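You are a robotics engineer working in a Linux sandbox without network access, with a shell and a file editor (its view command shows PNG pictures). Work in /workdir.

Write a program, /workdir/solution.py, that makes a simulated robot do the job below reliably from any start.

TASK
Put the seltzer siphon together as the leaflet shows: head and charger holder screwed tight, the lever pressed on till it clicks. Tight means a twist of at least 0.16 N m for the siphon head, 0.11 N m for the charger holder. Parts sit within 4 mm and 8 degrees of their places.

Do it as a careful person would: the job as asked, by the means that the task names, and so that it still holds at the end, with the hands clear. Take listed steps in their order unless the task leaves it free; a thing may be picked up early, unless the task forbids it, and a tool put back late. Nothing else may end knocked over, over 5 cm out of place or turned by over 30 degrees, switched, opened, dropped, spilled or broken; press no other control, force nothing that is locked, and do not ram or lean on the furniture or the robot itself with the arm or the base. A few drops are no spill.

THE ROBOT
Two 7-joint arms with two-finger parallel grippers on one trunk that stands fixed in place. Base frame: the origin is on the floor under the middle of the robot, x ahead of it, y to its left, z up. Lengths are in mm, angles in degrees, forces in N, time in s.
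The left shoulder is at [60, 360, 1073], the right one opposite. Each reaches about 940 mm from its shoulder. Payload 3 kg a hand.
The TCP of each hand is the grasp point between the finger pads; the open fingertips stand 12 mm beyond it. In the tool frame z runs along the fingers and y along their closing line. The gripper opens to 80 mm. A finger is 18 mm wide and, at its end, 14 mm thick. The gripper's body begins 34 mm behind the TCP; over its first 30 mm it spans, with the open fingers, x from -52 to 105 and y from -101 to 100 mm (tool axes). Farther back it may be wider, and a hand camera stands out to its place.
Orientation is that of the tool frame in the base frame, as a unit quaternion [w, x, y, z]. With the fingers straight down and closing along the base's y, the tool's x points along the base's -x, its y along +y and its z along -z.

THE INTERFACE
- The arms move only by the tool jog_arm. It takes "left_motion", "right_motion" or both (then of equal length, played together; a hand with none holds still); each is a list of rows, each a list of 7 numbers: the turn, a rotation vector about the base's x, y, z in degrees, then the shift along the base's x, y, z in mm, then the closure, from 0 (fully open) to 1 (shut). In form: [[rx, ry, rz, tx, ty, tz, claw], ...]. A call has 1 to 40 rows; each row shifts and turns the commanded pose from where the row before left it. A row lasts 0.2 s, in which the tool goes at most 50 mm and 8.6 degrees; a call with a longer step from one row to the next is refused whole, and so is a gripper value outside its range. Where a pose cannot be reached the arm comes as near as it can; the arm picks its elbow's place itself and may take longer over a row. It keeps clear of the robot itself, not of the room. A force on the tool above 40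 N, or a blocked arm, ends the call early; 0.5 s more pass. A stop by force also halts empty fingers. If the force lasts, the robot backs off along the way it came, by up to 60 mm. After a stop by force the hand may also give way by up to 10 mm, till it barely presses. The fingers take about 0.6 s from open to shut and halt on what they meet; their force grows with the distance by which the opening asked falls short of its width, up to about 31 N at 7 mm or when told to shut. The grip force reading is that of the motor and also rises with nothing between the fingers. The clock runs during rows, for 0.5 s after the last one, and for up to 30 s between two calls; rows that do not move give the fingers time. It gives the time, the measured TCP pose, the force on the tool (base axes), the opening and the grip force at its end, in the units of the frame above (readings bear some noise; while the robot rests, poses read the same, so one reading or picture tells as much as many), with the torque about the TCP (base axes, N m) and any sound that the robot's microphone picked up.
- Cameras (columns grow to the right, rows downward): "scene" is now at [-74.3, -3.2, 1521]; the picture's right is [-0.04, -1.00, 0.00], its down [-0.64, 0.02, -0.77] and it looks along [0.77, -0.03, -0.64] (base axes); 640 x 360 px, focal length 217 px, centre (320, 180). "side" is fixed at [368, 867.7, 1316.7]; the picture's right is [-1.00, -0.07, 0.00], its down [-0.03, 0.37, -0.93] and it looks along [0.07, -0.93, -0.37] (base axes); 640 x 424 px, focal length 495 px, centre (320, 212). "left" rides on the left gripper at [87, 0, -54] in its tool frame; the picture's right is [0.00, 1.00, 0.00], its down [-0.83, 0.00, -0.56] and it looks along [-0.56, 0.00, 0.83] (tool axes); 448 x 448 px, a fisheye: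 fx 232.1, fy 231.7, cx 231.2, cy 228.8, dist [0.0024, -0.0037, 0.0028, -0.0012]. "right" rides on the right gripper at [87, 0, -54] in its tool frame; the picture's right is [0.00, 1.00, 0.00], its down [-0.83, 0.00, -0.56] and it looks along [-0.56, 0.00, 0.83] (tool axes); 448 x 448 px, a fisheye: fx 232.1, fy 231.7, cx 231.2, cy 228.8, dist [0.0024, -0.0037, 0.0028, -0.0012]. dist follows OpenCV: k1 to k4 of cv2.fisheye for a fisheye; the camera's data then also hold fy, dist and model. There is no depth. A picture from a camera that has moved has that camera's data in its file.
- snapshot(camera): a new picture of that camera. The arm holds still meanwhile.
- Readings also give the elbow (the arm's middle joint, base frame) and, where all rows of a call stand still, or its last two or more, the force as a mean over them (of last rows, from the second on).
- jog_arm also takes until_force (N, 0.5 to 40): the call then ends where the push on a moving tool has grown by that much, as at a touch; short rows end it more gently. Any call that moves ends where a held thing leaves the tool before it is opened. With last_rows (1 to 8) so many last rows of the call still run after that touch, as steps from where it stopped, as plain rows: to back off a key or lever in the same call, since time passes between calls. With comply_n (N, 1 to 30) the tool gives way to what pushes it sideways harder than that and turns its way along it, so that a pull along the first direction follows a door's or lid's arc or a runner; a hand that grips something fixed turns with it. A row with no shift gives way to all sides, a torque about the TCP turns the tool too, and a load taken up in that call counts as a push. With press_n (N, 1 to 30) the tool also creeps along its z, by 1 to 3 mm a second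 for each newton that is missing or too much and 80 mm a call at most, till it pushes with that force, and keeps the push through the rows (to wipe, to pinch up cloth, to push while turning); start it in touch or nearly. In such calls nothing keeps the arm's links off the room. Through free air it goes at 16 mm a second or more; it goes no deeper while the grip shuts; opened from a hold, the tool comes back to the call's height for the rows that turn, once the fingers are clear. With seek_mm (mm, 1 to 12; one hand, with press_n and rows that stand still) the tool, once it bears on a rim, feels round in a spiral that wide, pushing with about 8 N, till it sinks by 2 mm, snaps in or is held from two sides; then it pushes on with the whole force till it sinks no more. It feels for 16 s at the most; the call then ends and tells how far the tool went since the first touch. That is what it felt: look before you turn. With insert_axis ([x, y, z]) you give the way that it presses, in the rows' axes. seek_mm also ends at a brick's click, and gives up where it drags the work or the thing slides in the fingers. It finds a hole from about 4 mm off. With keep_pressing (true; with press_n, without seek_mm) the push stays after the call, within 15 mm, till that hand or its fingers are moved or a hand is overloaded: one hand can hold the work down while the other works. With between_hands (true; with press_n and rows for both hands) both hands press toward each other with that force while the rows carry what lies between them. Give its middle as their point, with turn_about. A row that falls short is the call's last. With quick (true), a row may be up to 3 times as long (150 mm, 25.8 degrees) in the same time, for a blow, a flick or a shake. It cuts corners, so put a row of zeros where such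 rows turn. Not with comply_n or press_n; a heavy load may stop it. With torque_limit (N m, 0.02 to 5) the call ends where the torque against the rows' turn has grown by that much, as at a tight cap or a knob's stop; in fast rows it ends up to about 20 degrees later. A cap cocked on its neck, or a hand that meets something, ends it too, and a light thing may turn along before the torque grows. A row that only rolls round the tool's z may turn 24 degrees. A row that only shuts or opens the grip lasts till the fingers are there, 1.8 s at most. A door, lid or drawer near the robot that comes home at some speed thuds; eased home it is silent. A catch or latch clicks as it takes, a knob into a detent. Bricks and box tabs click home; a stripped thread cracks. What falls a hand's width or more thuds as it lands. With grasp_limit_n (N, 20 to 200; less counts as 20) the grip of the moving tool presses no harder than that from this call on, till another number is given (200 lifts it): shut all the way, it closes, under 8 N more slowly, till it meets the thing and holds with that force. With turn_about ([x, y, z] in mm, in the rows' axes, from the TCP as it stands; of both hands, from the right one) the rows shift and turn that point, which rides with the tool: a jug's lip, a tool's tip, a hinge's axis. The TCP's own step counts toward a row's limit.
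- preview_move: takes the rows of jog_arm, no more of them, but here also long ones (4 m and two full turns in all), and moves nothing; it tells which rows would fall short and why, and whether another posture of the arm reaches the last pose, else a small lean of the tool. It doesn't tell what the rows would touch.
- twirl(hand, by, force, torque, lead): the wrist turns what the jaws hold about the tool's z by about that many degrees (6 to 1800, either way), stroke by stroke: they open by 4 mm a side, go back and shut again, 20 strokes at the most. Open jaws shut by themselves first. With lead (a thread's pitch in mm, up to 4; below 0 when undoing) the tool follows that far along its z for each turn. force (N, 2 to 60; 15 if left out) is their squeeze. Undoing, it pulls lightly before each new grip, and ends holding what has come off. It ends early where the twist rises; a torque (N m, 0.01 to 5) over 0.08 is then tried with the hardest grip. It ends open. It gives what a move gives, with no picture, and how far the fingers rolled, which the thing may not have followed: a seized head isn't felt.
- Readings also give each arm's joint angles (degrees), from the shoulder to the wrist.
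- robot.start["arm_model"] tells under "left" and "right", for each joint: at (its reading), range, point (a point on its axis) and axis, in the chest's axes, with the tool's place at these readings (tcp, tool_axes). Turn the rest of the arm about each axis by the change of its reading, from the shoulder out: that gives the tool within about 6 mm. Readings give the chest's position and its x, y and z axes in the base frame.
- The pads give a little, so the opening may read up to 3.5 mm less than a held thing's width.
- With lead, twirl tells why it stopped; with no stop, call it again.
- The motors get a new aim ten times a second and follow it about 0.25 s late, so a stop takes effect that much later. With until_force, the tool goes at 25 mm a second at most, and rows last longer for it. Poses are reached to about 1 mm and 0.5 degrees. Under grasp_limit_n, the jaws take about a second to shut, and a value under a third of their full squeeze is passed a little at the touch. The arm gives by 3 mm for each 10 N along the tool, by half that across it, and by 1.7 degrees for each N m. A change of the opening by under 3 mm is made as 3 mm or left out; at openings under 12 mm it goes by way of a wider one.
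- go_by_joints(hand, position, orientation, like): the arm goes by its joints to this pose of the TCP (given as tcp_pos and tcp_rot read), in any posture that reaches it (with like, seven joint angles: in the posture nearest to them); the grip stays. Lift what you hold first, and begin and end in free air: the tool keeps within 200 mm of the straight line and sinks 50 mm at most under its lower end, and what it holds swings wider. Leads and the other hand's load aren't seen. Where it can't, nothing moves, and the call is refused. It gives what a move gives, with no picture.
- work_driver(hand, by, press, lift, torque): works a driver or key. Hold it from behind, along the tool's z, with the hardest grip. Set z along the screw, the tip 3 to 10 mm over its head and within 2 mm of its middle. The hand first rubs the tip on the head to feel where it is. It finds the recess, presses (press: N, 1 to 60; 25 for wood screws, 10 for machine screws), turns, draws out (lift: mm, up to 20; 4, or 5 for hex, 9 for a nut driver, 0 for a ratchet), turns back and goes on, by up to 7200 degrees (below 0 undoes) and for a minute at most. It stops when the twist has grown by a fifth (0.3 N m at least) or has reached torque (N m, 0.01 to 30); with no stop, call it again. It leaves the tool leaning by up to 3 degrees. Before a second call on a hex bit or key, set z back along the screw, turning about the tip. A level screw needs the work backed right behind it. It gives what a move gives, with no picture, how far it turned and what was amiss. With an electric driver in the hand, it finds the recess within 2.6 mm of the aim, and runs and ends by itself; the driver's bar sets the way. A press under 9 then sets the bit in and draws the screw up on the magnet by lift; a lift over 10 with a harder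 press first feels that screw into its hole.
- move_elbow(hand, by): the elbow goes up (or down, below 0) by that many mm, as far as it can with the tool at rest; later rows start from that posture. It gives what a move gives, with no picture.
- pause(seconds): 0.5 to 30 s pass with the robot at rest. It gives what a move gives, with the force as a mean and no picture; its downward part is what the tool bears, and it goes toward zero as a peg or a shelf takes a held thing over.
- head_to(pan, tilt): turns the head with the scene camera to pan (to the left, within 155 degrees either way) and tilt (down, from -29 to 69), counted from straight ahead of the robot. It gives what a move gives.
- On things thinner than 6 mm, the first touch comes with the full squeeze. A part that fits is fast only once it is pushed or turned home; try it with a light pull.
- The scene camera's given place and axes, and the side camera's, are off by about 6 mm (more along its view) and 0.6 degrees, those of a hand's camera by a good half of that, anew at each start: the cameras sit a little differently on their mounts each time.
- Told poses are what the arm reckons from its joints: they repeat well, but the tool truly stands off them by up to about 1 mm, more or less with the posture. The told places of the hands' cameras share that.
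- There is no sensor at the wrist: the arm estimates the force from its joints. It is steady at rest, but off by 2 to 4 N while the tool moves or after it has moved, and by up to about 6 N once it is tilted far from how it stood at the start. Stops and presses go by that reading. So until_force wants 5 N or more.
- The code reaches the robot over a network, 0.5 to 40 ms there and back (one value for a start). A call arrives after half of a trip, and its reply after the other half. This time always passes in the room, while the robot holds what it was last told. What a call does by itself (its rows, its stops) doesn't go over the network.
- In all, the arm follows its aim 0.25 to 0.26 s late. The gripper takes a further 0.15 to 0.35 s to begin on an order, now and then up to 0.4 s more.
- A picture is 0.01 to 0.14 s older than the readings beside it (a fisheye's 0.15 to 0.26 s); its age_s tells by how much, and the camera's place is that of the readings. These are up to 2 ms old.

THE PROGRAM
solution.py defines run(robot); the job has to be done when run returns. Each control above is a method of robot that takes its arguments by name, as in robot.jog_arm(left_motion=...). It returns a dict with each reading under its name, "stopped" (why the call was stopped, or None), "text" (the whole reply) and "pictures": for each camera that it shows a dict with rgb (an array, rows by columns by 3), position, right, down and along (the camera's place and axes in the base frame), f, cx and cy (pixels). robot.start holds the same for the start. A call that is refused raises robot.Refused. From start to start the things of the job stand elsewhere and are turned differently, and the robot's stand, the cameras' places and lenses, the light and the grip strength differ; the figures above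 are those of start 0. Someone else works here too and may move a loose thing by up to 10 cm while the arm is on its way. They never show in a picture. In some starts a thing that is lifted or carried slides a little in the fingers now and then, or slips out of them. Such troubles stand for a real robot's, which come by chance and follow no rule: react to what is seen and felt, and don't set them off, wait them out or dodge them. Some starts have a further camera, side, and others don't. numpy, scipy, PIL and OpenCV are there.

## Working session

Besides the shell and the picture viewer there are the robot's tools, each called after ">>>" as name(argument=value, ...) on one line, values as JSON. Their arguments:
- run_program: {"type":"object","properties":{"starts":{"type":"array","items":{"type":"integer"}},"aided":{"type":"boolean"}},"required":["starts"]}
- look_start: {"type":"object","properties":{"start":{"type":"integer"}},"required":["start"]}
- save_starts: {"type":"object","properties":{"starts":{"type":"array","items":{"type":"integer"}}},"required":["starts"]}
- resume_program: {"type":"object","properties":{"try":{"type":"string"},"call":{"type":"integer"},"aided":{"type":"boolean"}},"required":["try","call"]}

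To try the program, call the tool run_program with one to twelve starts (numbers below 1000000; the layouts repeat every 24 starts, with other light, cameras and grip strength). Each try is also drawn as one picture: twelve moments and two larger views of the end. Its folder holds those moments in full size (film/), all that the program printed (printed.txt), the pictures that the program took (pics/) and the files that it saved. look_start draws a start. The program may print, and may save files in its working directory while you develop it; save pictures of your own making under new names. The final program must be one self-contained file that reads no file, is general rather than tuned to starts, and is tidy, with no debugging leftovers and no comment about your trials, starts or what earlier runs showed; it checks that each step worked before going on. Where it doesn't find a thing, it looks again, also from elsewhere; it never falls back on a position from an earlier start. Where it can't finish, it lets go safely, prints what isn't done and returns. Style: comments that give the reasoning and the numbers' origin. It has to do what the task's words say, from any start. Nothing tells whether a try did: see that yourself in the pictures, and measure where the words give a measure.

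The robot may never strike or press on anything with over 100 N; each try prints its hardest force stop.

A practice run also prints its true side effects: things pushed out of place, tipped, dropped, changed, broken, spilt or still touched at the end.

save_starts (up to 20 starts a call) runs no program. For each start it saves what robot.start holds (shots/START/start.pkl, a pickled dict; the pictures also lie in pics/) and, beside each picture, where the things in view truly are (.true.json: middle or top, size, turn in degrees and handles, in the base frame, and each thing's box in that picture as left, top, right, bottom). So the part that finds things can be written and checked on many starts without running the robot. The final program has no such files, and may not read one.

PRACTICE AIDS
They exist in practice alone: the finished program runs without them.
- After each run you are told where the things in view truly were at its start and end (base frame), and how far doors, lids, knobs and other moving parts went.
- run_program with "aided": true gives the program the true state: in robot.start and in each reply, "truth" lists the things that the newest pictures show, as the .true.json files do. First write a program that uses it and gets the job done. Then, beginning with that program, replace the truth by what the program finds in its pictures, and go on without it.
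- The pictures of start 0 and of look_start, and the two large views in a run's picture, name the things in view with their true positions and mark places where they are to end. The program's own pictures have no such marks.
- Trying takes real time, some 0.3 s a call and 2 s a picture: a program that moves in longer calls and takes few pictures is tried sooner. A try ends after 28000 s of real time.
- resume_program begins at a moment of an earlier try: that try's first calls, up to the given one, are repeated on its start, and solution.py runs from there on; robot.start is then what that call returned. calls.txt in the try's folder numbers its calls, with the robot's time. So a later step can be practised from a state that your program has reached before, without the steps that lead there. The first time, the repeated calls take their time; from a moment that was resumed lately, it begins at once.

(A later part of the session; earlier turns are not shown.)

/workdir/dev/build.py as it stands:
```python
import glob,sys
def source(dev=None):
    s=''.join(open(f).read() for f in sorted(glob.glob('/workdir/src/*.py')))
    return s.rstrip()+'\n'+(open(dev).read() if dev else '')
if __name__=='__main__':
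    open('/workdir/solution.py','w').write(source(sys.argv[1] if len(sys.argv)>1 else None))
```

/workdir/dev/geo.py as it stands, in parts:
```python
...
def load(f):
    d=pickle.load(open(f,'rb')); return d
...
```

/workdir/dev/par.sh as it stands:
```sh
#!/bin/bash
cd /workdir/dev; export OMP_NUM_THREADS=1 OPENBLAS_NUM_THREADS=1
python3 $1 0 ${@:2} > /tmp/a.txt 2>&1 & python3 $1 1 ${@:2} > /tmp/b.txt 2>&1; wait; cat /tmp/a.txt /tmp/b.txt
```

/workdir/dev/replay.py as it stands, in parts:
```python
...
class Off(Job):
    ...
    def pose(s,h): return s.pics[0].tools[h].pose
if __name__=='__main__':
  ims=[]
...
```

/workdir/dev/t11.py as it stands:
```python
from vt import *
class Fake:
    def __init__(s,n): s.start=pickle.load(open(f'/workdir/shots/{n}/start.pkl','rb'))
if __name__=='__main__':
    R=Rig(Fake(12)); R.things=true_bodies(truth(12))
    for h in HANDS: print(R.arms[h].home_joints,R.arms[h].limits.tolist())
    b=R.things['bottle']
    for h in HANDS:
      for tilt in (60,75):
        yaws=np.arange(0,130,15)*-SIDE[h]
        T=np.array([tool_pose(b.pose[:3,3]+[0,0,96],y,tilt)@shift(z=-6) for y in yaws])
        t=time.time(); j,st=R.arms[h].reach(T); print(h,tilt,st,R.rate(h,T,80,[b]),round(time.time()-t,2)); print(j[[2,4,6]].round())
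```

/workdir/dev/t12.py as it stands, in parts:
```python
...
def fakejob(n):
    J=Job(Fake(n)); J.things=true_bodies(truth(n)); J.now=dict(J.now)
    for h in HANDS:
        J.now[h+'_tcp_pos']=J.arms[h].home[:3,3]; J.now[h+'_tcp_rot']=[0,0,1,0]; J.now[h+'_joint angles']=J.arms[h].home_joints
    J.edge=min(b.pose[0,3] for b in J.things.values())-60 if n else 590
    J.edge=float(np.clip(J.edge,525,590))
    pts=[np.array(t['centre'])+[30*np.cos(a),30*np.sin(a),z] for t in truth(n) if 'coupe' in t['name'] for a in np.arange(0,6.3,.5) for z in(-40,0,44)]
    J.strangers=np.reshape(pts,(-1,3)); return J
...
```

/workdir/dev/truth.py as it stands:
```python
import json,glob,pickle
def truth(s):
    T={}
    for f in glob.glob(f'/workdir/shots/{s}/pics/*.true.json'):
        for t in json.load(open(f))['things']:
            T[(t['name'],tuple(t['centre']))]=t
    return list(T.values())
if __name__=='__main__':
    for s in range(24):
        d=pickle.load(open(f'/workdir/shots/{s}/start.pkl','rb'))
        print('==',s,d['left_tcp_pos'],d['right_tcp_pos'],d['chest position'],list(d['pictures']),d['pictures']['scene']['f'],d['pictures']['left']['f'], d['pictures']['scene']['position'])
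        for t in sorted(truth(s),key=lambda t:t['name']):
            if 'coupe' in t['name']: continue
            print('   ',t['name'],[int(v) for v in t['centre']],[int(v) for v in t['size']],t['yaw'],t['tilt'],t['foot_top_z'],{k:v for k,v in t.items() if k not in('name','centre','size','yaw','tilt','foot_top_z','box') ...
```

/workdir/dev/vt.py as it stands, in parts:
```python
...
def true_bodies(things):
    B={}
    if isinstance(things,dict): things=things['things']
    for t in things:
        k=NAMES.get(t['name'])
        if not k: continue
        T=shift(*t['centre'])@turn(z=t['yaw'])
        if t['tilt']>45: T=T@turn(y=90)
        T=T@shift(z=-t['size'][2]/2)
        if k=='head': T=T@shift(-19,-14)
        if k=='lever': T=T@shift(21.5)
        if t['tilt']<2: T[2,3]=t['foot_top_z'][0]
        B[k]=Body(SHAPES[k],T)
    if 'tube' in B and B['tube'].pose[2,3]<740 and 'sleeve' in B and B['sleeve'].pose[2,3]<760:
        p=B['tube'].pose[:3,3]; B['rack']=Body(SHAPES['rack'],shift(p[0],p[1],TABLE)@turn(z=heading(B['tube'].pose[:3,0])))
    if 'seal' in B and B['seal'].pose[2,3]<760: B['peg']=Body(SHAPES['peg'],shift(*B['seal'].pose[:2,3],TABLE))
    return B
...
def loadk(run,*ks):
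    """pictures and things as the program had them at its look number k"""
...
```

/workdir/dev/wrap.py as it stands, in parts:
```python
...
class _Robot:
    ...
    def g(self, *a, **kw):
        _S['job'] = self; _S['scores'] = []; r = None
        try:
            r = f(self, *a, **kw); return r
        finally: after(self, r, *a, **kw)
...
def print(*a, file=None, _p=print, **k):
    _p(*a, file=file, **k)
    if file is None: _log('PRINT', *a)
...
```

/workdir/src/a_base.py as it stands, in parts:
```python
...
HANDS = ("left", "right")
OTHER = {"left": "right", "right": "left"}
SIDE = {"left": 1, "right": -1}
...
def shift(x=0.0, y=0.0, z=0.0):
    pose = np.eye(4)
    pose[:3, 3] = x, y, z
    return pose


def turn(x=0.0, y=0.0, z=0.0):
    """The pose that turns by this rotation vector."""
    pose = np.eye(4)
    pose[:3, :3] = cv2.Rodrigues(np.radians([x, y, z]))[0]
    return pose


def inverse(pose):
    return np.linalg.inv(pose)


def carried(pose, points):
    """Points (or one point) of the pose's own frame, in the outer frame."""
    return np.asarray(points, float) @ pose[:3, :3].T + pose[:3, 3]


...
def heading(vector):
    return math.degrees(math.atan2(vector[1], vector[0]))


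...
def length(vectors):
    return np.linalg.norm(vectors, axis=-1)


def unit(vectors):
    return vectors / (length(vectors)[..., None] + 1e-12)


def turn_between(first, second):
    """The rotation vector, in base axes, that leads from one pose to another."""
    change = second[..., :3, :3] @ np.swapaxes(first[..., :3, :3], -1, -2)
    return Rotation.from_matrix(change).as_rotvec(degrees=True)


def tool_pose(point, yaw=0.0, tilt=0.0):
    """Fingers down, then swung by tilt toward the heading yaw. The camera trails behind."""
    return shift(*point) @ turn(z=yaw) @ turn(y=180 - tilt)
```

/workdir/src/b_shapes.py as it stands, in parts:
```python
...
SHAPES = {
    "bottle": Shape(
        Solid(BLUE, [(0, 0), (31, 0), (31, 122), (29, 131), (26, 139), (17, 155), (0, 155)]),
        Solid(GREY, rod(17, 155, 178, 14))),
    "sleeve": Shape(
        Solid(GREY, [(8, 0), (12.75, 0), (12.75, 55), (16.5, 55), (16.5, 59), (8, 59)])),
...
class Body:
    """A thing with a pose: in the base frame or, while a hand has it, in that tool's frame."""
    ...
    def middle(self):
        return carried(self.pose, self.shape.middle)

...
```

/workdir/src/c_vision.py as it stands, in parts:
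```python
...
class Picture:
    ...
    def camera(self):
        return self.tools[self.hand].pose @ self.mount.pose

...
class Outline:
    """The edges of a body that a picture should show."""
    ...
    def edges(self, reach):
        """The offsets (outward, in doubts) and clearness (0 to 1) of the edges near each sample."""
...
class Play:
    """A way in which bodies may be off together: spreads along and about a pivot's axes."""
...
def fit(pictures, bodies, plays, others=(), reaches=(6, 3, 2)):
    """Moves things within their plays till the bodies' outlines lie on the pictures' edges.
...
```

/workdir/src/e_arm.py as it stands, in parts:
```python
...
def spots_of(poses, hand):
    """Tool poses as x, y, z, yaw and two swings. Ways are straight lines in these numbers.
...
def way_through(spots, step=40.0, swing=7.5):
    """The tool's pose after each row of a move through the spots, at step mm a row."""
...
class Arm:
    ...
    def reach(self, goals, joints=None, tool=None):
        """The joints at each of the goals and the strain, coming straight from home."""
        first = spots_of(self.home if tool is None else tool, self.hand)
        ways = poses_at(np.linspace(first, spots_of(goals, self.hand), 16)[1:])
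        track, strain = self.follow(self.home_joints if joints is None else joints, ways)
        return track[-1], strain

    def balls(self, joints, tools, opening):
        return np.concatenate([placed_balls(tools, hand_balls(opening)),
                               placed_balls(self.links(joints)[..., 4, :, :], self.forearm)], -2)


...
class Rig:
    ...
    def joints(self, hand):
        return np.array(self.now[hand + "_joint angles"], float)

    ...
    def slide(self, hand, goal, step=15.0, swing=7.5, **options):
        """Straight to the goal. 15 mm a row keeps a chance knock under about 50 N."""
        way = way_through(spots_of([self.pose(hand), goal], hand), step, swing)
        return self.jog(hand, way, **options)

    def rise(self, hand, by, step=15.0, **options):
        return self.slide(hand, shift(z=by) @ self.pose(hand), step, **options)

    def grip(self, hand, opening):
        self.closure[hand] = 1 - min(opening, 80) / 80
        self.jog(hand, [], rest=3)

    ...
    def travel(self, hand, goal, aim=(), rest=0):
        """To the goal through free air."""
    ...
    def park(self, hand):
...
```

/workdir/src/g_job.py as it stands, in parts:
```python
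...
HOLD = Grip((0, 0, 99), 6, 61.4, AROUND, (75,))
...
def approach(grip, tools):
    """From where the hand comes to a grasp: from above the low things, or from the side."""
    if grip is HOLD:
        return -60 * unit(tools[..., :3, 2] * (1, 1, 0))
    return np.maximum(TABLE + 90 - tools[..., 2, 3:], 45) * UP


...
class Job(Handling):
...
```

View /workdir/dev/v.png

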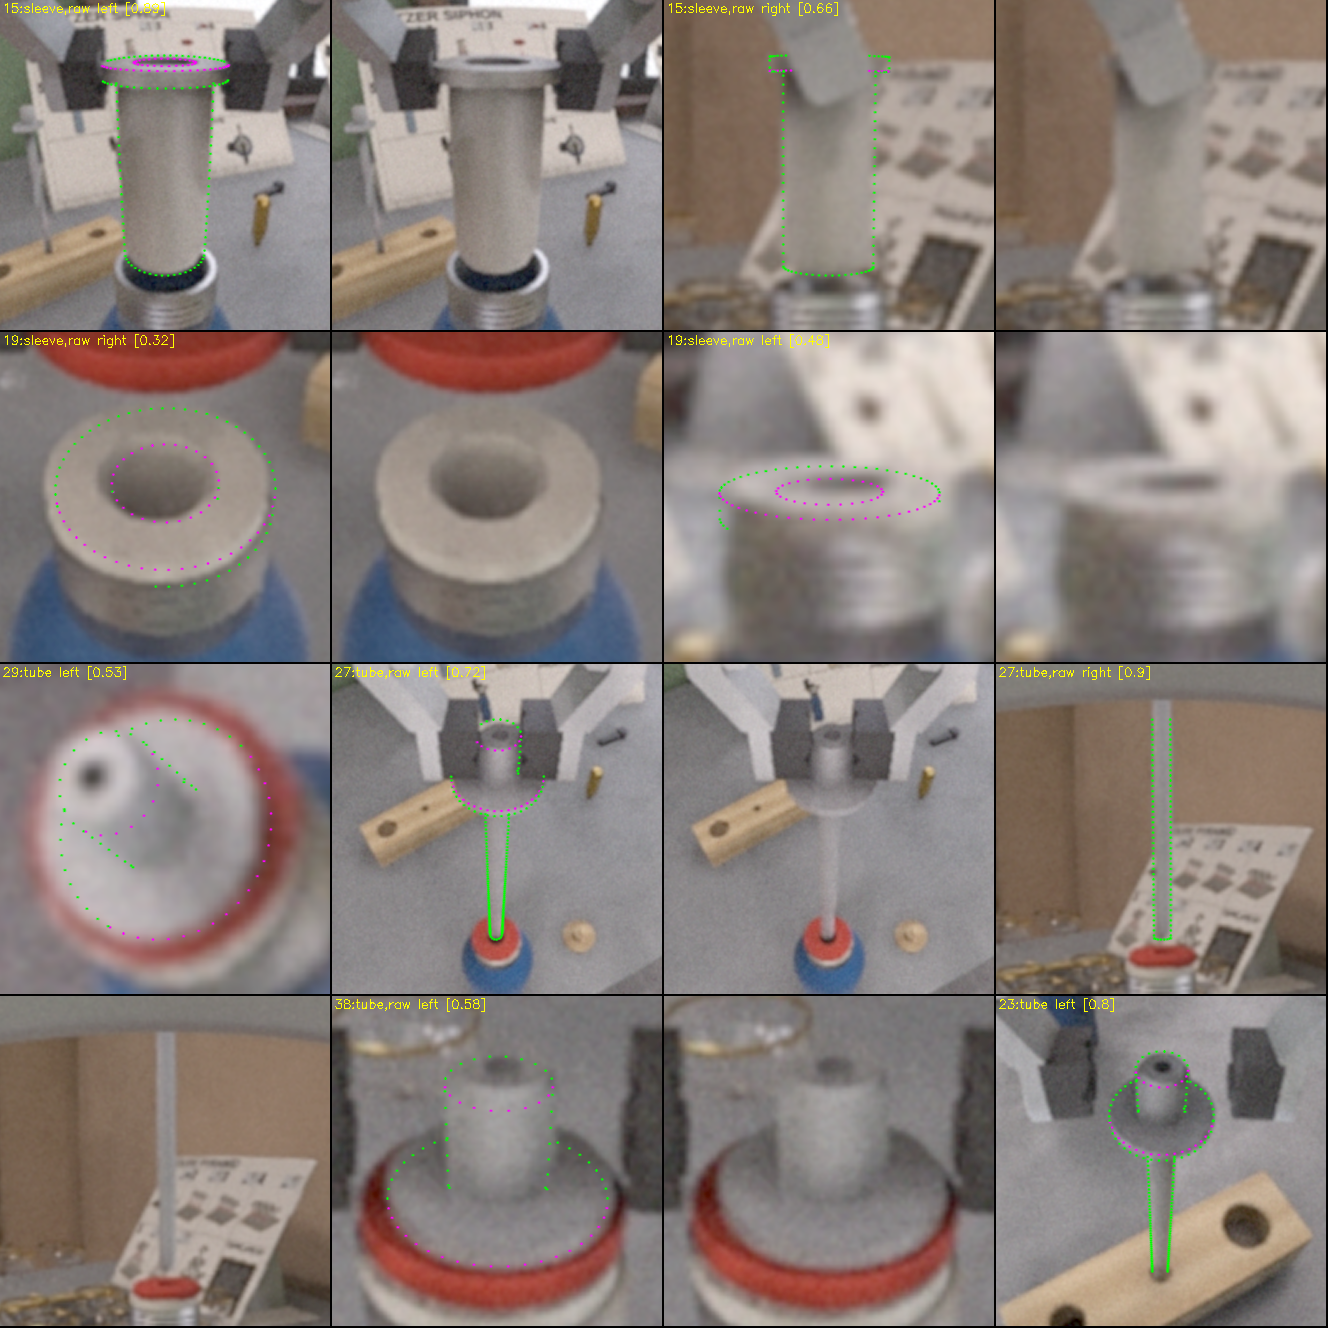

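```bash
cd /workdir/dev && cat > t15.py <<'E'
# systematic outline errors of the models, with the parts at their true heights
from vt import *
import collections
def true_pose(n,t,est):
    T=shift(*t['centre'])@turn(z=t['yaw'] if t['tilt']<45 else heading(est[:3,2]))
    if t['tilt']>45: return T@turn(y=90)@shift(z=-SHAPES[n].middle[2])
    if n=='head': T=T@shift(-19,-14)
    if n=='lever': T=T@shift(21.5)
    T[2,3]=t['foot_top_z'][0]; return T
if __name__=='__main__':
  acc=collections.defaultdict(list)
  names=(('bottle','sleeve','seal','tube','charger'),('head','lever','holder'))[int(sys.argv[1])]
  for run in sys.argv[2:]:
    for f in sorted(glob.glob('/workdir/runs/%s/k*.pkl'%run)):
        pics,B,d=loadk(run,int(f[-7:-4]))
        if d['by']=='tour': continue
        for n in B:
            if n in d['truth'] and not B[n].hand: B[n].pose=true_pose(n,d['truth'][n],B[n].pose)
        for n in names:
            if n not in B or n not in d['truth'] or B[n].hand or d['truth'][n]['tilt'] not in(0,90): continue
            for P in pics:
                b=B[n]
                if length(P.camera[:3,3]-b.middle)>290: continue
                fit([P],[b],[Play([b],[1,1,.1,0,0,1])],B.values(),(3,2))
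                o=Outline(P,b,B.values(),most=900)
                if len(o.points)<20: continue
                off,cl=o.edges(2); sh=cl*np.exp(-.5*(off/1.5)**2); i=sh.argmax(0); k=np.arange(len(i))
                e=off[i,k]; c=cl[i,k]
                loc=carried(inverse(b.pose),o.points)
                for si,s in enumerate(b.shape.solids):
                    dd=KDTree(s.samples[:,0]).query(loc)[0]<1e-3
                    q=carried(s.undo,loc); R=(b.pose@s.pose)[:3,:3]
                    r=length(q[:,:2]) if s.width is None else q[:,0]
                    rad=(unit(q*[1,1,0]) if s.width is None else q*0+[1,0,0])@R.T
                    fn=np.einsum('njp,np->nj',o.flow,o.normal)/o.doubt[:,None]
                    for j in np.flatnonzero(dd):
                        ring=abs(fn[j]@R[:,2])>.05
                        key=(n,si,round(float(r[j]),1),round(float(q[j,2]),1)) if ring else (n,si,round(float(r[j]),1),-1)
                        acc[key].append((fn[j]@rad[j],fn[j]@R[:,2],e[j],c[j],o.border[j]))
  for key in sorted(acc):
    a=np.array(acc[key]); g=a[a[:,3]>.3]
    if len(a)<120 or len(g)<10: continue
    x=np.linalg.solve(g[:,:2].T@g[:,:2]+np.eye(2)*len(g)*.02,g[:,:2].T@g[:,2])
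    print(key,'n',len(a),'hit %.2f'%(len(g)/len(a)),'border %.1f'%a[:,4].mean(),'dr,dz',x)
E
./par.sh t15.py 026_start1 026_start12
```

```text
('bottle', 0, 17.0, 155.0) n 3132 hit 0.91 border 0.5 dr,dz [0.2  0.58]
('bottle', 0, 26.0, 139.0) n 377 hit 0.63 border 1.0 dr,dz [1.02 0.58]
('bottle', 0, 26.4, 138.0) n 139 hit 0.82 border 1.0 dr,dz [0.99 0.37]
('bottle', 0, 27.1, 136.0) n 148 hit 0.77 border 1.0 dr,dz [1.   0.38]
('bottle', 0, 27.9, 134.0) n 150 hit 0.78 border 1.0 dr,dz [0.98 0.37]
('bottle', 0, 28.6, 132.0) n 156 hit 0.83 border 1.0 dr,dz [0.94 0.35]
('bottle', 0, 29.0, 131.0) n 611 hit 0.92 border 1.0 dr,dz [0.64 0.39]
('bottle', 0, 31.0, -1) n 13214 hit 0.98 border 1.0 dr,dz [-0.13 -0.02]
('bottle', 0, 31.0, 0.0) n 3215 hit 0.95 border 1.0 dr,dz [0.05 0.35]
('bottle', 0, 31.0, 122.0) n 1296 hit 0.98 border 1.0 dr,dz [-0.09  0.49]
('bottle', 1, 14.0, 178.0) n 342 hit 0.98 border 0.0 dr,dz [ 0.32 -0.73]
('bottle', 1, 17.0, -1) n 879 hit 0.96 border 0.9 dr,dz [0.11 0.  ]
('bottle', 1, 17.0, 155.0) n 3132 hit 0.91 border 0.5 dr,dz [0.2  0.58]
('bottle', 1, 17.0, 178.0) n 1005 hit 0.98 border 0.4 dr,dz [-0.07 -0.38]
('charger', 0, 7.5, 61.5) n 292 hit 0.95 border 1.0 dr,dz [-0.54  0.07]
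('charger', 0, 9.0, -1) n 1723 hit 0.97 border 1.0 dr,dz [-0.21  0.  ]
('charger', 0, 9.0, 17.0) n 293 hit 1.00 border 1.0 dr,dz [-0.53 -0.11]
('charger', 0, 9.0, 57.0) n 205 hit 0.96 border 1.0 dr,dz [-0.33  0.07]
('seal', 0, 5.5, 0.0) n 145 hit 0.90 border 0.0 dr,dz [0.19 0.43]
('seal', 0, 5.5, 5.0) n 660 hit 0.85 border 0.0 dr,dz [-0.17  0.09]
('seal', 0, 15.5, -1) n 361 hit 0.96 border 0.9 dr,dz [ 0.75 -0.  ]
('seal', 0, 15.5, 0.0) n 1303 hit 1.00 border 1.0 dr,dz [0.3  0.01]
('seal', 0, 15.5, 5.0) n 2495 hit 0.85 border 0.5 dr,dz [0.57 0.03]
('sleeve', 0, 8.0, 59.0) n 534 hit 0.95 border 0.0 dr,dz [ 0.43 -0.05]
('sleeve', 0, 16.5, -1) n 356 hit 0.96 border 0.9 dr,dz [-0.04  0.01]
('sleeve', 0, 16.5, 55.0) n 1566 hit 0.93 border 1.0 dr,dz [-0.01 -0.2 ]
('sleeve', 0, 16.5, 59.0) n 2373 hit 0.95 border 0.4 dr,dz [0.02 0.16]
('tube', 0, 4.0, -1) n 826 hit 0.98 border 1.0 dr,dz [-0.03 -0.  ]
('tube', 0, 6.0, -1) n 214 hit 0.88 border 1.0 dr,dz [0.01 0.  ]
('tube', 0, 6.0, 178.0) n 268 hit 0.82 border 0.5 dr,dz [-0.43 -0.38]
('tube', 0, 13.5, 159.5) n 333 hit 0.98 border 1.0 dr,dz [-0.14  0.13]
('tube', 0, 13.5, 162.0) n 583 hit 0.94 border 0.4 dr,dz [ 0.42 -0.3 ]
('head', 0, 18.0, 0.7) n 164 hit 0.71 border 0.0 dr,dz [-0.08 -0.47]
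('head', 0, 23.7, -1) n 1678 hit 0.80 border 0.9 dr,dz [0.47 0.11]
('head', 0, 23.7, 0.7) n 3801 hit 0.90 border 1.0 dr,dz [0.08 0.74]
('head', 0, 23.7, 11.7) n 4256 hit 0.69 border 0.2 dr,dz [0.1  1.62]
('head', 1, 14.3, -1) n 155 hit 0.97 border 0.0 dr,dz [-0.34 -0.01]
('head', 1, 14.3, 54.0) n 4367 hit 0.96 border 0.2 dr,dz [-0.19 -0.42]
('head', 1, 15.0, 53.1) n 165 hit 0.93 border 1.0 dr,dz [-0.38 -0.31]
('head', 1, 16.4, 51.4) n 168 hit 0.87 border 1.0 dr,dz [-0.33 -0.27]
('head', 1, 17.9, 49.6) n 168 hit 0.83 border 1.0 dr,dz [-0.37 -0.3 ]
('head', 1, 19.3, 47.9) n 163 hit 0.80 border 1.0 dr,dz [-0.22 -0.18]
('head', 1, 20.0, 47.0) n 1152 hit 0.92 border 1.0 dr,dz [ 0.29 -0.84]
('head', 1, 20.3, 46.0) n 242 hit 0.92 border 1.0 dr,dz [0.28 0.09]
('head', 1, 20.9, 44.0) n 242 hit 0.94 border 1.0 dr,dz [0.29 0.09]
('head', 1, 21.5, 42.0) n 239 hit 0.90 border 1.0 dr,dz [0.24 0.07]
('head', 1, 22.1, 40.0) n 239 hit 0.92 border 1.0 dr,dz [0.13 0.04]
('head', 1, 22.7, 38.0) n 234 hit 0.92 border 1.0 dr,dz [0.01 0.  ]
('head', 1, 23.0, -1) n 2678 hit 0.91 border 1.0 dr,dz [ 0.4  -0.06]
('head', 1, 23.0, 11.7) n 3475 hit 0.73 border 1.0 dr,dz [0.35 1.78]
('head', 1, 23.0, 37.0) n 924 hit 0.92 border 1.0 dr,dz [-0.42  0.3 ]
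('head', 2, 3.3, -1) n 309 hit 1.00 border 1.0 dr,dz [0.28 0.02]
('head', 2, 3.3, 54.0) n 220 hit 1.00 border 1.0 dr,dz [ 0.34 -0.34]
('head', 2, 3.3, 64.0) n 336 hit 0.95 border 0.5 dr,dz [-0.32 -0.47]
('head', 3, 9.7, -1) n 140 hit 0.89 border 0.8 dr,dz [-0.01  0.01]
('head', 3, 9.7, 49.5) n 1061 hit 0.97 border 0.0 dr,dz [ 0.4 -0.2]
('head', 3, 9.8, -1) n 172 hit 0.91 border 0.8 dr,dz [-0.1   0.03]
('head', 3, 9.8, 49.5) n 1345 hit 0.96 border 0.0 dr,dz [ 0.42 -0.22]
('head', 3, 12.0, -1) n 3052 hit 0.93 border 1.0 dr,dz [-0.07  0.  ]
('head', 3, 12.0, 16.0) n 1958 hit 0.82 border 1.0 dr,dz [-0.21  1.25]
('head', 3, 12.0, 49.5) n 3403 hit 0.95 border 0.5 dr,dz [-0.51 -0.31]
('head', 4, 4.0, -1) n 2483 hit 0.94 border 1.0 dr,dz [ 0.08 -0.01]
('head', 4, 4.0, 47.0) n 1132 hit 0.77 border 0.6 dr,dz [ 0.16 -0.01]
('head', 5, 4.0, -1) n 2600 hit 0.89 border 1.0 dr,dz [ 0.29 -0.  ]
('head', 5, 4.0, 0.0) n 1110 hit 0.79 border 0.4 dr,dz [ 0.2 -0.1]
('head', 5, 4.0, 23.0) n 1144 hit 0.87 border 0.8 dr,dz [0.31 0.64]
('holder', 0, 11.0, 57.5) n 1263 hit 0.88 border 0.4 dr,dz [ 0.05 -0.58]
('holder', 0, 13.0, 0.0) n 207 hit 0.94 border 0.0 dr,dz [ 0.57 -0.04]
('holder', 0, 16.0, -1) n 1599 hit 0.84 border 1.0 dr,dz [-0.39 -0.  ]
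('holder', 0, 16.0, 0.0) n 973 hit 0.87 border 0.9 dr,dz [-0.32  0.  ]
('holder', 0, 16.0, 49.0) n 357 hit 0.87 border 1.0 dr,dz [-0.57 -0.07]
('lever', 0, 7.5, 17.0) n 2793 hit 0.82 border 0.3 dr,dz [-0.15  0.  ]
('lever', 0, 9.3, -1) n 1303 hit 0.84 border 1.0 dr,dz [-0.16  0.01]
('lever', 0, 9.3, 0.0) n 1307 hit 0.91 border 1.0 dr,dz [-0.43 -0.93]
('lever', 0, 9.3, 14.5) n 1091 hit 0.87 border 1.0 dr,dz [-0.15 -0.61]
('lever', 1, -52.5, -1) n 593 hit 0.84 border 0.1 dr,dz [0.85 0.03]
('lever', 1, -52.5, 10.0) n 535 hit 0.85 border 0.8 dr,dz [ 0.72 -0.49]
('lever', 1, -51.3, 10.0) n 225 hit 0.93 border 0.0 dr,dz [-0.   -0.36]
('lever', 1, -48.9, 10.0) n 226 hit 0.97 border 0.0 dr,dz [ 0.   -0.29]
('lever', 1, -46.5, 10.0) n 226 hit 0.96 border 0.0 dr,dz [ 0.   -0.22]
('lever', 1, -44.1, 10.0) n 227 hit 0.95 border 0.0 dr,dz [-0.   -0.12]
('lever', 1, -41.7, 10.0) n 226 hit 0.95 border 0.0 dr,dz [-0.   -0.04]
('lever', 1, -39.3, 10.0) n 227 hit 0.94 border 0.0 dr,dz [-0.   -0.17]
('lever', 1, -36.9, 10.0) n 230 hit 0.94 border 0.0 dr,dz [-0.   -0.26]
('lever', 1, -34.5, 10.0) n 229 hit 0.95 border 0.0 dr,dz [ 0.   -0.21]
('lever', 1, -32.1, 10.0) n 221 hit 0.95 border 0.0 dr,dz [ 0.   -0.14]
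('lever', 1, -29.8, 10.0) n 138 hit 0.96 border 0.0 dr,dz [ 0.   -0.25]
('lever', 1, -27.4, 10.0) n 204 hit 0.98 border 0.0 dr,dz [-0.   -0.18]
('lever', 1, -25.0, 10.0) n 204 hit 0.97 border 0.0 dr,dz [-0.   -0.11]
('lever', 1, -22.6, 10.0) n 203 hit 0.98 border 0.0 dr,dz [ 0.   -0.06]
('lever', 1, -20.2, 10.0) n 200 hit 0.98 border 0.0 dr,dz [ 0.   -0.02]
('lever', 1, -17.8, 10.0) n 192 hit 0.97 border 0.0 dr,dz [ 0.   -0.08]
('lever', 1, -15.4, 10.0) n 190 hit 0.99 border 0.0 dr,dz [ 0.   -0.11]
('lever', 1, -13.0, 10.0) n 176 hit 0.99 border 0.0 dr,dz [ 0.   -0.09]
('lever', 1, -10.6, 10.0) n 173 hit 0.94 border 0.0 dr,dz [0.   0.07]
('lever', 1, -8.2, 10.0) n 145 hit 0.66 border 0.0 dr,dz [-0.   -0.07]
('lever', 1, -7.0, -1) n 339 hit 0.66 border 0.0 dr,dz [-0.23 -0.  ]
```

```bash
cd /workdir/runs && for d in 023_*; do echo $d $(find $d -type f -printf '%TT\n' | sort | sed -n '1p;$p' | cut -c1-8) $(tail -1 $d/calls.txt | cut -c1-60); done; grep -n "meet\|no free\|PRINT" 026_start12/log.txt | cut -c1-330 | head -14; grep -rl preview_move ../dev/*.py; grep -h -i -A3 "preview" */printed.txt | cut -c1-400 | head -12
```

```text
023_start48 00:00:00 06:57:26 19 32.8 s jog_arm
023_start49 00:00:00 06:57:27 19 33.9 s jog_arm
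023_start50 00:00:00 06:57:24 19 33.0 s jog_arm
023_start51 00:00:00 06:57:53 19 33.0 s jog_arm
023_start53 00:00:00 06:57:53 19 33.0 s jog_arm
023_start56 00:00:00 06:57:41 19 34.2 s jog_arm
023_start57 00:00:00 06:57:41 19 32.8 s jog_arm
023_start59 00:00:00 06:57:41 19 33.7 s jog_arm
023_start60 00:00:00 06:57:51 19 32.6 s jog_arm
023_start65 00:00:00 06:57:38 19 34.1 s jog_arm
023_start67 00:00:00 06:57:53 19 33.8 s jog_arm
023_start69 00:00:00 06:57:27 19 33.6 s jog_arm
20:c72 t123 PRINT seal: the seal doesn't sit in its place
31:c118 t203 PRINT seal: the seal doesn't sit in its place
91:c333 t558 PRINT lever: the lever can't be lined up
108:c387 t646 PRINT charger: the charger doesn't sit in its place
120:c436 t734 PRINT charger: the charger doesn't sit in its place
140:c512 t858 PRINT holder: the holder stuck 11 mm above its seat
150:c548 t916 PRINT holder: the holder doesn't sit in its place
162:c600 t1009 PRINT holder: the holder doesn't sit in its place
177:c662 t1114 PRINT holder: no free way for the left hand
182:c697 t1181    ! l None  F [0.7, -2.1, 1.0] ['left hand out of reach, approached as far as the arm can: row 8 (row 8: the arm would meet the other arm; short by 5.0 mm and 0.0 degrees)']
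184:c699 t1183    ! l None  F [0.6, -2.1, 0.9] ['left hand out of reach, approached as far as the arm can: row 1 (row 1: the arm would meet the other arm; short by 12.0 mm and 0.0 degrees)']
187:c709 t1211    ! l None  F [0.3, -0.9, 0.2] ['left hand out of reach, approached as far as the arm can: row 8 (row 8: the arm would meet the other arm; short by 4.0 mm and 0.0 degrees)']
189:c711 t1213    ! l None  F [0.3, -0.9, 0.2] ['left hand out of reach, approached as far as the arm can: row 1 (row 1: the arm would meet the other arm; short by 9.0 mm and 0.0 degrees)']
190:c713 t1216    ! l None  F [0.3, -2.7, 1.0] ["left hand out of reach, approached as far as the arm can: row 1 (row 1: the arm would meet the robot's body; short by 0.0 mm and 2.0 degrees)"]
../dev/e3.py
```

```bash
cd /workdir && cat > dev/e18.py <<'E'


def run(robot):
    import time, re, pickle
    np.set_printoptions(precision=0, suppress=True, linewidth=200)
    J = Job(robot)
    for h in HANDS: J.park(h)
    out = []; shown = 0
    for hold, P in (("right", np.array([620., -60, 1020])), ("left", np.array([600., 100, 1020]))):
        h = OTHER[hold]
        for yaw in (45, 70, 95, 120):
            try: J.travel(hold, tool_pose(P, -SIDE[hold] * yaw, 75) @ shift(z=-6))
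            except Trouble as e: print(e); continue
            J.grip(hold, 62)
            for way in (180, 90, 270, 0):
                for ty in (-135, -90, -45, 0, 45):
                    goal = tool_pose(P + carried(turn(z=-SIDE[hold] * yaw + way), (40, 0, 60)), SIDE[h] * (ty - 30))
                    poses = np.array([J.pose(h), *way_through(spots_of([J.pose(h), shift(z=190) @ J.pose(h), shift(z=200) @ goal], h), 200, 60), goal])
                    rows = np.c_[turn_between(poses[:-1], poses[1:]), np.diff(poses[:, :3, 3], axis=0), np.zeros(len(poses) - 1)]
                    t = time.time(); r = robot.preview_move(**{h + "_motion": rows.tolist()})
                    if shown < 3: print(time.time() - t, {k: v for k, v in r.items() if k not in ('pictures',)}); shown += 1
                    out.append((hold, yaw, way, ty, goal, J.joints(hold), J.pose(hold), len(rows), r['text']))
        J.park(hold)
    pickle.dump(out, open('prev.pkl', 'wb'))
E
python3 dev/build.py dev/e18.py
```

```text
(no output)
```

>>> run_program(starts=[12], aided=true)

```text
start 12: the program ran to its end; ended at 39 s after 180 calls; force stops 0; side effects: none; picture: runs/027_start12/film.png
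truly, at the start (base frame, mm): siphon body middle [633.0, -67.0, 819.0], turned 149.0 degrees; neck sleeve middle [844.0, 221.0, 779.0], turned -69.0 degrees; red seal middle [765.0, 150.0, 752.0], turned -111.0 degrees; riser tube middle [864.0, 170.0, 825.0], turned -69.0 degrees; soda charger middle [612.0, 60.0, 762.0], turned 4.0 degrees; siphon head middle [747.0, -119.0, 762.0], turned -6.0 degrees; siphon lever middle [649.0, -197.0, 738.0], turned -134.0 degrees; charger holder middle [794.0, -255.0, 746.0], turned 88.0 degrees; drying peg middle [765.0, 150.0, 743.0], turned -111.0 degrees; gold-rimmed coupe middle [735.0, 455.0, 774.0], turned -90.0 degrees; dark shelf ring middle [660.0, -500.0, 747.0], turned -90.0 degrees
truly, at the end (base frame, mm): siphon body middle [633.0, -67.0, 819.0], turned 149.0 degrees; neck sleeve middle [844.0, 221.0, 779.0], turned -69.0 degrees; red seal middle [765.0, 150.0, 752.0], turned -111.0 degrees; riser tube middle [864.0, 170.0, 825.0], turned -69.0 degrees; soda charger middle [612.0, 60.0, 762.0], turned 4.0 degrees; siphon head middle [747.0, -119.0, 762.0], turned -6.0 degrees; siphon lever middle [649.0, -197.0, 738.0], turned -134.0 degrees; charger holder middle [794.0, -255.0, 746.0], turned 88.0 degrees; gold-rimmed coupe middle [635.0, 550.0, 774.0], turned -90.0 degrees; dark shelf ring middle [660.0, -500.0, 747.0], turned -90.0 degrees; gold-rimmed coupe middle [735.0, 455.0, 774.0], turned -90.0 degrees; shelf rest middle [660.0, -500.0, 736.0], turned -90.0 degrees; gold-rimmed coupe middle [735.0, 550.0, 774.0], turned -90.0 degrees; gold-rimmed coupe middle [635.0, 645.0, 774.0], turned -90.0 degrees
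ing block', 'centre': [864.0, 170.0, 750.0], 'size': [170.0, 50.0, 40.0], 'yaw': -69.0, 'tilt': 0, 'foot_top_z': [730.0, 770.0]}]}
0.3820168972015381 {'stopped': None, 'text': 'left hand would fall short: row 4, 5 (row 4: the arm is stretched; short by 22.0 mm and 3.0 degrees; another posture of the arm reaches the last pose)', 'left hand would fall short': 'row 4, 5 (row 4: the arm is stretched; short by 22.0 mm and 3.0 degrees; another posture of the arm reaches the last pose)', 'truth': [{'name': 'siphon body', 'centre': [633.0, -67.0, 819.0], 'size': [62.0, 62.0, 178.0], 'yaw': 149.0, 'tilt': 0, 'foot_top_z': [730.0, 908.0]}, {'name': 'neck sleeve', 'centre': [844.0, 221.0, 779.0], 'size': [33.0, 33.0, 59.0], 'yaw': -69.0, 'tilt': 0, 'foot_top_z': [750.0, 809.0]}, {'name': 'red seal', 'centre': [765.0, 150.0, 752.0], 'size': [33.0, 33.0, 5.0], 'yaw': -111.0, 'tilt': 0, 'foot_top_z': [750.0, 755.0]}, {'name': 'riser tube', 'centre': [864.0, 170.0, 825.0], 'size': [27.0, 27.0, 178.0], 'yaw': -69.0, 'tilt': 0, 'foot_top_z': [736.0, 914.0]}, {'name': 'soda charger', 'centre': [612.0, 60.0, 762.0], 'size': [18.0, 18.0, 65.0], 'yaw': 4.0, 'tilt': 0, 'foot_top_z': [730.0, 795.0]}, {'name': 'siphon head', 'centre': [747.0, -119.0, 762.0], 'size': [86.0, 76.0, 64.0], 'yaw': -6.0, 'tilt': 0, 'foot_top_z': [730.0, 794.0]}, {'name': 'siphon lever', 'centre': [649.0, -197.0, 738.0], 'size': [62.0, 19.0, 17.0], 'yaw': -134.0, 'tilt': 0, 'foot_top_z': [730.0, 747.0]}, {'name': 'charger holder', 'centre': [794.0, -255.0, 746.0], 'size': [32.0, 32.0, 58.0], 'yaw': 88.0, 'tilt': 90, 'foot_top_z': [730.0, 762.0]}, {'name': 'gold-rimmed coupe', 'centre': [635.0, 550.0, 774.0], 'size': [62.0, 62.0, 88.0], 'yaw': -90.0, 'tilt': 0, 'foot_top_z': [730.0, 818.0]}, {'name': 'drying peg', 'centre':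 [765.0, 150.0, 743.0], 'size': [40.0, 40.0, 27.0], 'yaw': -111.0, 'tilt': 0, 'foot_top_z': [730.0, 757.0]}, {'name': 'gold-rimmed coupe', 'centre': [735.0, 455.0, 774.0], 'size': [62.0, 62.0, 88.0], 'yaw': -90.0, 'tilt': 0, 'foot_top_z': [730.0, 818.0]}, {'name': 'gold-rimmed coupe', 'centre': [735.0, 550.0, 774.0], 'size': [62.0, 62.0, 88.0], 'yaw': -90.0, 'tilt': 0, 'foot_top_z': [730.0, 818.0]}, {'name': 'gold-rimmed coupe', 'centre': [635.0, 645.0, 774.0], 'size': [62.0, 62.0, 88.0], 'yaw': -90.0, 'tilt': 0, 'foot_top_z': [730.0, 818.0]}, {'name': 'drying block', 'centre': [864.0, 170.0, 750.0], 'size': [170.0, 50.0, 40.0], 'yaw': -69.0, 'tilt': 0, 'foot_top_z': [730.0, 770.0]}]}
```

```bash
cd /workdir/dev && head -c 600 ../runs/027_start12/printed.txt; echo; cat > t16.py <<'E'
from t12 import *
import re
J=fakejob(12)
out=pickle.load(open('/workdir/runs/027_start12/prev.pkl','rb'))
line={}
for hold,yaw,way,ty,goal,jh,Th,n,text in out:
    h=OTHER[hold]; j,st=J.arms[h].reach(goal[None]); a=J.arms[h].balls(j,goal[None],80)[0]; b=J.arms[hold].balls(jh,Th,62)
    D=cdist(a[:,:3],b[:,:3])-a[:,3:]-b[:,3]; i=np.unravel_index(D.argmin(),D.shape)
    why=re.findall(r'row \d+: (?:the arm )?([^;]*); short by ([\d.]+)',text)
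    line.setdefault((hold,yaw,way),[]).append('%3.0f(%d,%d)%s'%(D.min(),*i,''.join(' '+w[-9:].replace(' ','')+s for w,s in why)))
for k,v in line.items(): print(k,' | '.join(v))
E
python3 t16.py
```

```text
0.3212876319885254 {'stopped': None, 'text': 'left hand would fall short: row 4 (row 4: the arm is stretched; short by 23.0 mm and 7.0 degrees; another posture of the arm reaches the last pose)', 'left hand would fall short': 'row 4 (row 4: the arm is stretched; short by 23.0 mm and 7.0 degrees; another posture of the arm reaches the last pose)', 'truth': [{'name': 'siphon body', 'centre': [633.0, -67.0, 819.0], 'size': [62.0, 62.0, 178.0], 'yaw': 149.0, 'tilt': 0, 'foot_top_z': [730.0, 908.0]}, {'name': 'neck sleeve', 'centre': [844.0, 221.0, 779.0], 'size': [33.0, 33.0, 59.0], 'yaw': -69.0, 
('right', 45, 180)   3(30,40) stretched23.0 |   9(6,26) stretched23.0 | -16(10,39) stretched22.0 | -14(5,35) stretched25.0 | -14(33,41) stretched25.0
('right', 45, 90)   2(1,32) |  29(6,30) |  12(6,28) |   0(6,32) |   2(5,32)
('right', 45, 270)  21(1,10) stretched78.0 |  14(6,32) stretched79.0 |  -6(7,32) stretched79.0 |   3(10,40) stretched80.0 |  21(5,10) stretched80.0
('right', 45, 0)  39(1,6) stretched37.0 |  43(6,1) stretched38.0 |  30(8,32) stretched38.0 |  21(8,32) stretched39.0 |  39(5,6) stretched39.0
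('right', 70, 180) -14(30,40) stretched46.0 |  12(1,14) stretched46.0 |  -1(10,39) stretched47.0 | -14(6,35) stretched47.0 | -14(10,40) stretched48.0
('right', 70, 90)  -6(2,32) |  18(1,32) |  20(6,30) |   2(10,39) |  -6(7,32)
('right', 70, 270)  15(1,12) stretched76.0 |  33(1,10) stretched77.0 |  -0(6,32) stretched77.0 |   4(5,32) stretched78.0 |  15(5,12) stretched79.0
('right', 70, 0)  34(1,32) stretched15.0 |  47(1,6) stretched15.0 |  40(6,1) stretched16.0 |  20(8,32) stretched17.0 |  34(5,32) stretched17.0
('right', 95, 180) -15(1,35) stretched64.0 |  -2(30,40) stretched65.0 |  10(6,26) stretched64.0 | -15(10,39) stretched65.0 | -15(5,35) stretched65.0
('right', 95, 90)   5(0,32) |  -0(1,32) |  33(6,30) |  14(6,28) |   5(6,32)
('right', 95, 270)   1(30,40) stretched67.0 |  19(1,10) stretched65.0 |  18(6,32) stretched68.0 |  -7(7,32) stretched68.0 |   1(10,40) stretched69.0
('right', 95, 0)  19(3,32) |  39(1,6) |  46(6,1) |  34(6,32) |  19(8,32)
('right', 120, 180) -13(0,35) stretched75.0 | -15(30,40) stretched76.0 |  10(1,14) stretched76.0 |  -8(40,52) stretched76.0 | -13(6,35) stretched76.0
('right', 120, 90)   4(30,39) stretched9.0 |  -6(2,32) stretched10.0 |  14(1,32) stretched11.0 |  17(40,54) stretched11.0 |   4(10,39) stretched12.0
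('right', 120, 270)   1(1,32) stretched49.0 |  13(1,12) stretched50.0 |  29(1,10) stretched49.0 |   2(6,32) stretched51.0 |   1(5,32) stretched50.0
('right', 120, 0)  21(3,32) |  30(1,32) |  44(1,6) |  40(6,1) |  21(8,32)
('left', 45, 180)   4(10,39) stretched40.0 |  11(1,14) stretched40.0 | -14(30,40) stretched39.0 | -13(0,35) stretched38.0 | -14(33,41) stretched39.0
('left', 45, 90)  22(6,30) stretched91.0 |  13(1,32) stretched91.0 |  -5(2,32) stretched91.0 |   4(30,39) stretched91.0 |  22(0,30) stretched91.0
('left', 45, 270)   2(6,32) |  29(1,10) |  14(1,12) |   0(1,32) |   2(0,32)
('left', 45, 0)  40(6,1) stretched47.0 |  44(1,6) stretched47.0 |  30(1,32) stretched47.0 |  21(3,32) stretched46.0 |  40(0,1) stretched46.0
('left', 70, 180) -15(10,39) stretched61.0 |  10(6,26) stretched61.0 |  -1(30,40) stretched60.0 | -15(1,35) stretched60.0 | -15(30,39) stretched60.0
('left', 70, 90)  14(6,28) stretched88.0 |  32(6,30) stretched88.0 |  -1(1,32) stretched88.0 |   4(0,32) stretched88.0 |  14(0,28) stretched88.0
('left', 70, 270)  -7(7,32) |  18(6,32) |  20(1,10) |   1(30,40) |  -7(2,32)
('left', 70, 0)  33(6,32) stretched24.0 |  46(6,1) stretched25.0 |  39(1,6) stretched25.0 |  19(3,32) stretched24.0 |  33(0,32) stretched25.0
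('left', 95, 180) -15(6,35) stretched79.0 |  -2(10,39) stretched78.0 |   6(39,51) stretched78.0 | -16(30,40) stretched78.0 | -15(0,35) stretched78.0
('left', 95, 90)   2(10,39) stretched77.0 |  20(6,30) stretched77.0 |  18(1,32) stretched76.0 |  -7(2,32) stretched76.0 |   2(30,39) stretched76.0
('left', 95, 270)   5(5,32) stretched7.0 |  -0(6,32) stretched6.0 |  33(1,10) stretched7.0 |  14(1,12) stretched5.0 |   5(1,32) stretched6.0
('left', 95, 0)  19(8,32) stretched6.0 |  39(6,1) stretched7.0 |  46(1,6) stretched6.0 |  34(1,32) |  19(3,32)
('left', 120, 180) -15(5,35) stretched88.0 | -21(40,51) stretched89.0 |  -4(39,53) stretched89.0 | -21(39,51) stretched89.0 | -15(1,35) stretched89.0
('left', 120, 90)   1(6,32) stretched60.0 |  13(6,28) stretched60.0 |  29(6,30) stretched59.0 |   2(1,32) stretched59.0 |   1(0,32) stretched59.0
('left', 120, 270)   2(10,40) stretched26.0 |  -7(7,32) stretched26.0 |  13(6,32) stretched26.0 |   2(39,53) stretched25.0 |   2(30,40) stretched25.0
('left', 120, 0)  20(8,32) |  30(6,32) |  44(6,1) |  40(1,6) |  20(3,32)
```

```bash
cd /workdir && cat > dev/e18.py <<'E'


def run(robot):
    import time, re, pickle
    J = Job(robot)
    J.things["bottle"] = Body(SHAPES["bottle"], shift(633, -67, 730))
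    J.things["head"] = Body(SHAPES["head"], shift(727, -131, 730))
    for h in HANDS: J.park(h)
    out = []
    P = np.array([633., -67, 879])
    for hold in ("right", "left"):
        h = OTHER[hold]
        for yaw in (60, 80, 100, 120):
            T = tool_pose(P, -SIDE[hold] * yaw, 75) @ shift(z=-6)
            if yaw == 60: J.travel(hold, shift(*approach(HOLD, T)) @ T, [J.things["bottle"]])
            J.slide(hold, T)
            for way in (180, 90, 270, 0):
                for ty in (-135, -90, -45, 0, 45):
                    goal = tool_pose(P + carried(turn(z=-SIDE[hold] * yaw + way), (40, 0, 210)), SIDE[h] * (ty - 60))
                    poses = np.array([J.pose(h), *way_through(spots_of([J.pose(h), goal], h), 200, 60), shift(z=-160) @ goal])
                    rows = np.c_[turn_between(poses[:-1], poses[1:]), np.diff(poses[:, :3, 3], axis=0), np.zeros(len(poses) - 1)]
                    r = robot.preview_move(**{h + "_motion": rows.tolist()})
                    out.append((hold, yaw, way, ty, poses[-1], J.joints(hold), J.pose(hold), len(rows), r['text']))
        J.slide(hold, shift(*approach(HOLD, T)) @ T); J.rise(hold, 100)
        J.park(hold)
    pickle.dump(out, open('prev.pkl', 'wb'))
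E
python3 dev/build.py dev/e18.py
cat > dev/t16.py <<'E'
from t12 import *
import re
J=fakejob(12)
out=pickle.load(open('/workdir/runs/028_start12/prev.pkl','rb'))
line={}
for hold,yaw,way,ty,goal,jh,Th,n,text in out:
    why=re.findall(r'row (\d+): (?:the arm )?([^;]*); short by ([\d.]+)',text)
    if why and int(why[0][0])==n: goal=shift(z=float(why[0][2]))@goal
    h=OTHER[hold]; j,st=J.arms[h].reach(goal[None]); a=J.arms[h].balls(j,goal[None],80)[0]; b=J.arms[hold].balls(jh,Th,80)
    D=cdist(a[:,:3],b[:,:3])-a[:,3:]-b[:,3]; E=D[10:,41:]; i=np.unravel_index(E.argmin(),E.shape)
    line.setdefault((hold,yaw,way),[]).append('%3.0f %3.0f(%d,%d)%-13s'%(D[:41,:41].min(),E.min(),i[0]+10,i[1],''.join(' '+w[-6:].replace(' ','')+('%.0f'%(50+float(s)) if int(r)==n else '*') for r,w,s in why)))
for k,v in line.items(): print('%s %3d %3d'%k,'|'.join(v))
E
```

```text
(no output)
```

>>> run_program(starts=[12], aided=true)

```text
start 12: the program ran to its end; ended at 39 s after 179 calls; force stops 0; side effects: none; picture: runs/028_start12/film.png
truly, at the start (base frame, mm): siphon body middle [633.0, -67.0, 819.0], turned 149.0 degrees; neck sleeve middle [844.0, 221.0, 779.0], turned -69.0 degrees; red seal middle [765.0, 150.0, 752.0], turned -111.0 degrees; riser tube middle [864.0, 170.0, 825.0], turned -69.0 degrees; soda charger middle [612.0, 60.0, 762.0], turned 4.0 degrees; siphon head middle [747.0, -119.0, 762.0], turned -6.0 degrees; siphon lever middle [649.0, -197.0, 738.0], turned -134.0 degrees; charger holder middle [794.0, -255.0, 746.0], turned 88.0 degrees; drying peg middle [765.0, 150.0, 743.0], turned -111.0 degrees; gold-rimmed coupe middle [735.0, 455.0, 774.0], turned -90.0 degrees; dark shelf ring middle [660.0, -500.0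, 747.0], turned -90.0 degrees
truly, at the end (base frame, mm): siphon body middle [633.0, -67.0, 819.0], turned 149.0 degrees; neck sleeve middle [844.0, 221.0, 779.0], turned -69.0 degrees; red seal middle [765.0, 150.0, 752.0], turned -111.0 degrees; riser tube middle [864.0, 170.0, 825.0], turned -69.0 degrees; soda charger middle [612.0, 60.0, 762.0], turned 4.0 degrees; siphon head middle [747.0, -119.0, 762.0], turned -6.0 degrees; siphon lever middle [649.0, -197.0, 738.0], turned -134.0 degrees; charger holder middle [794.0, -255.0, 746.0], turned 88.0 degrees; gold-rimmed coupe middle [635.0, 550.0, 774.0], turned -90.0 degrees; dark shelf ring middle [660.0, -500.0, 747.0], turned -90.0 degrees; gold-rimmed coupe middle [735.0, 455.0, 774.0], turned -90.0 degrees; shelf rest middle [660.0, -500.0, 736.0], turned -90.0 degrees; gold-rimmed coupe middle [735.0, 550.0, 774.0], turned -90.0 degrees; gold-rimmed coupe middle [635.0, 645.0, 774.0], turned -90.0 degrees
```

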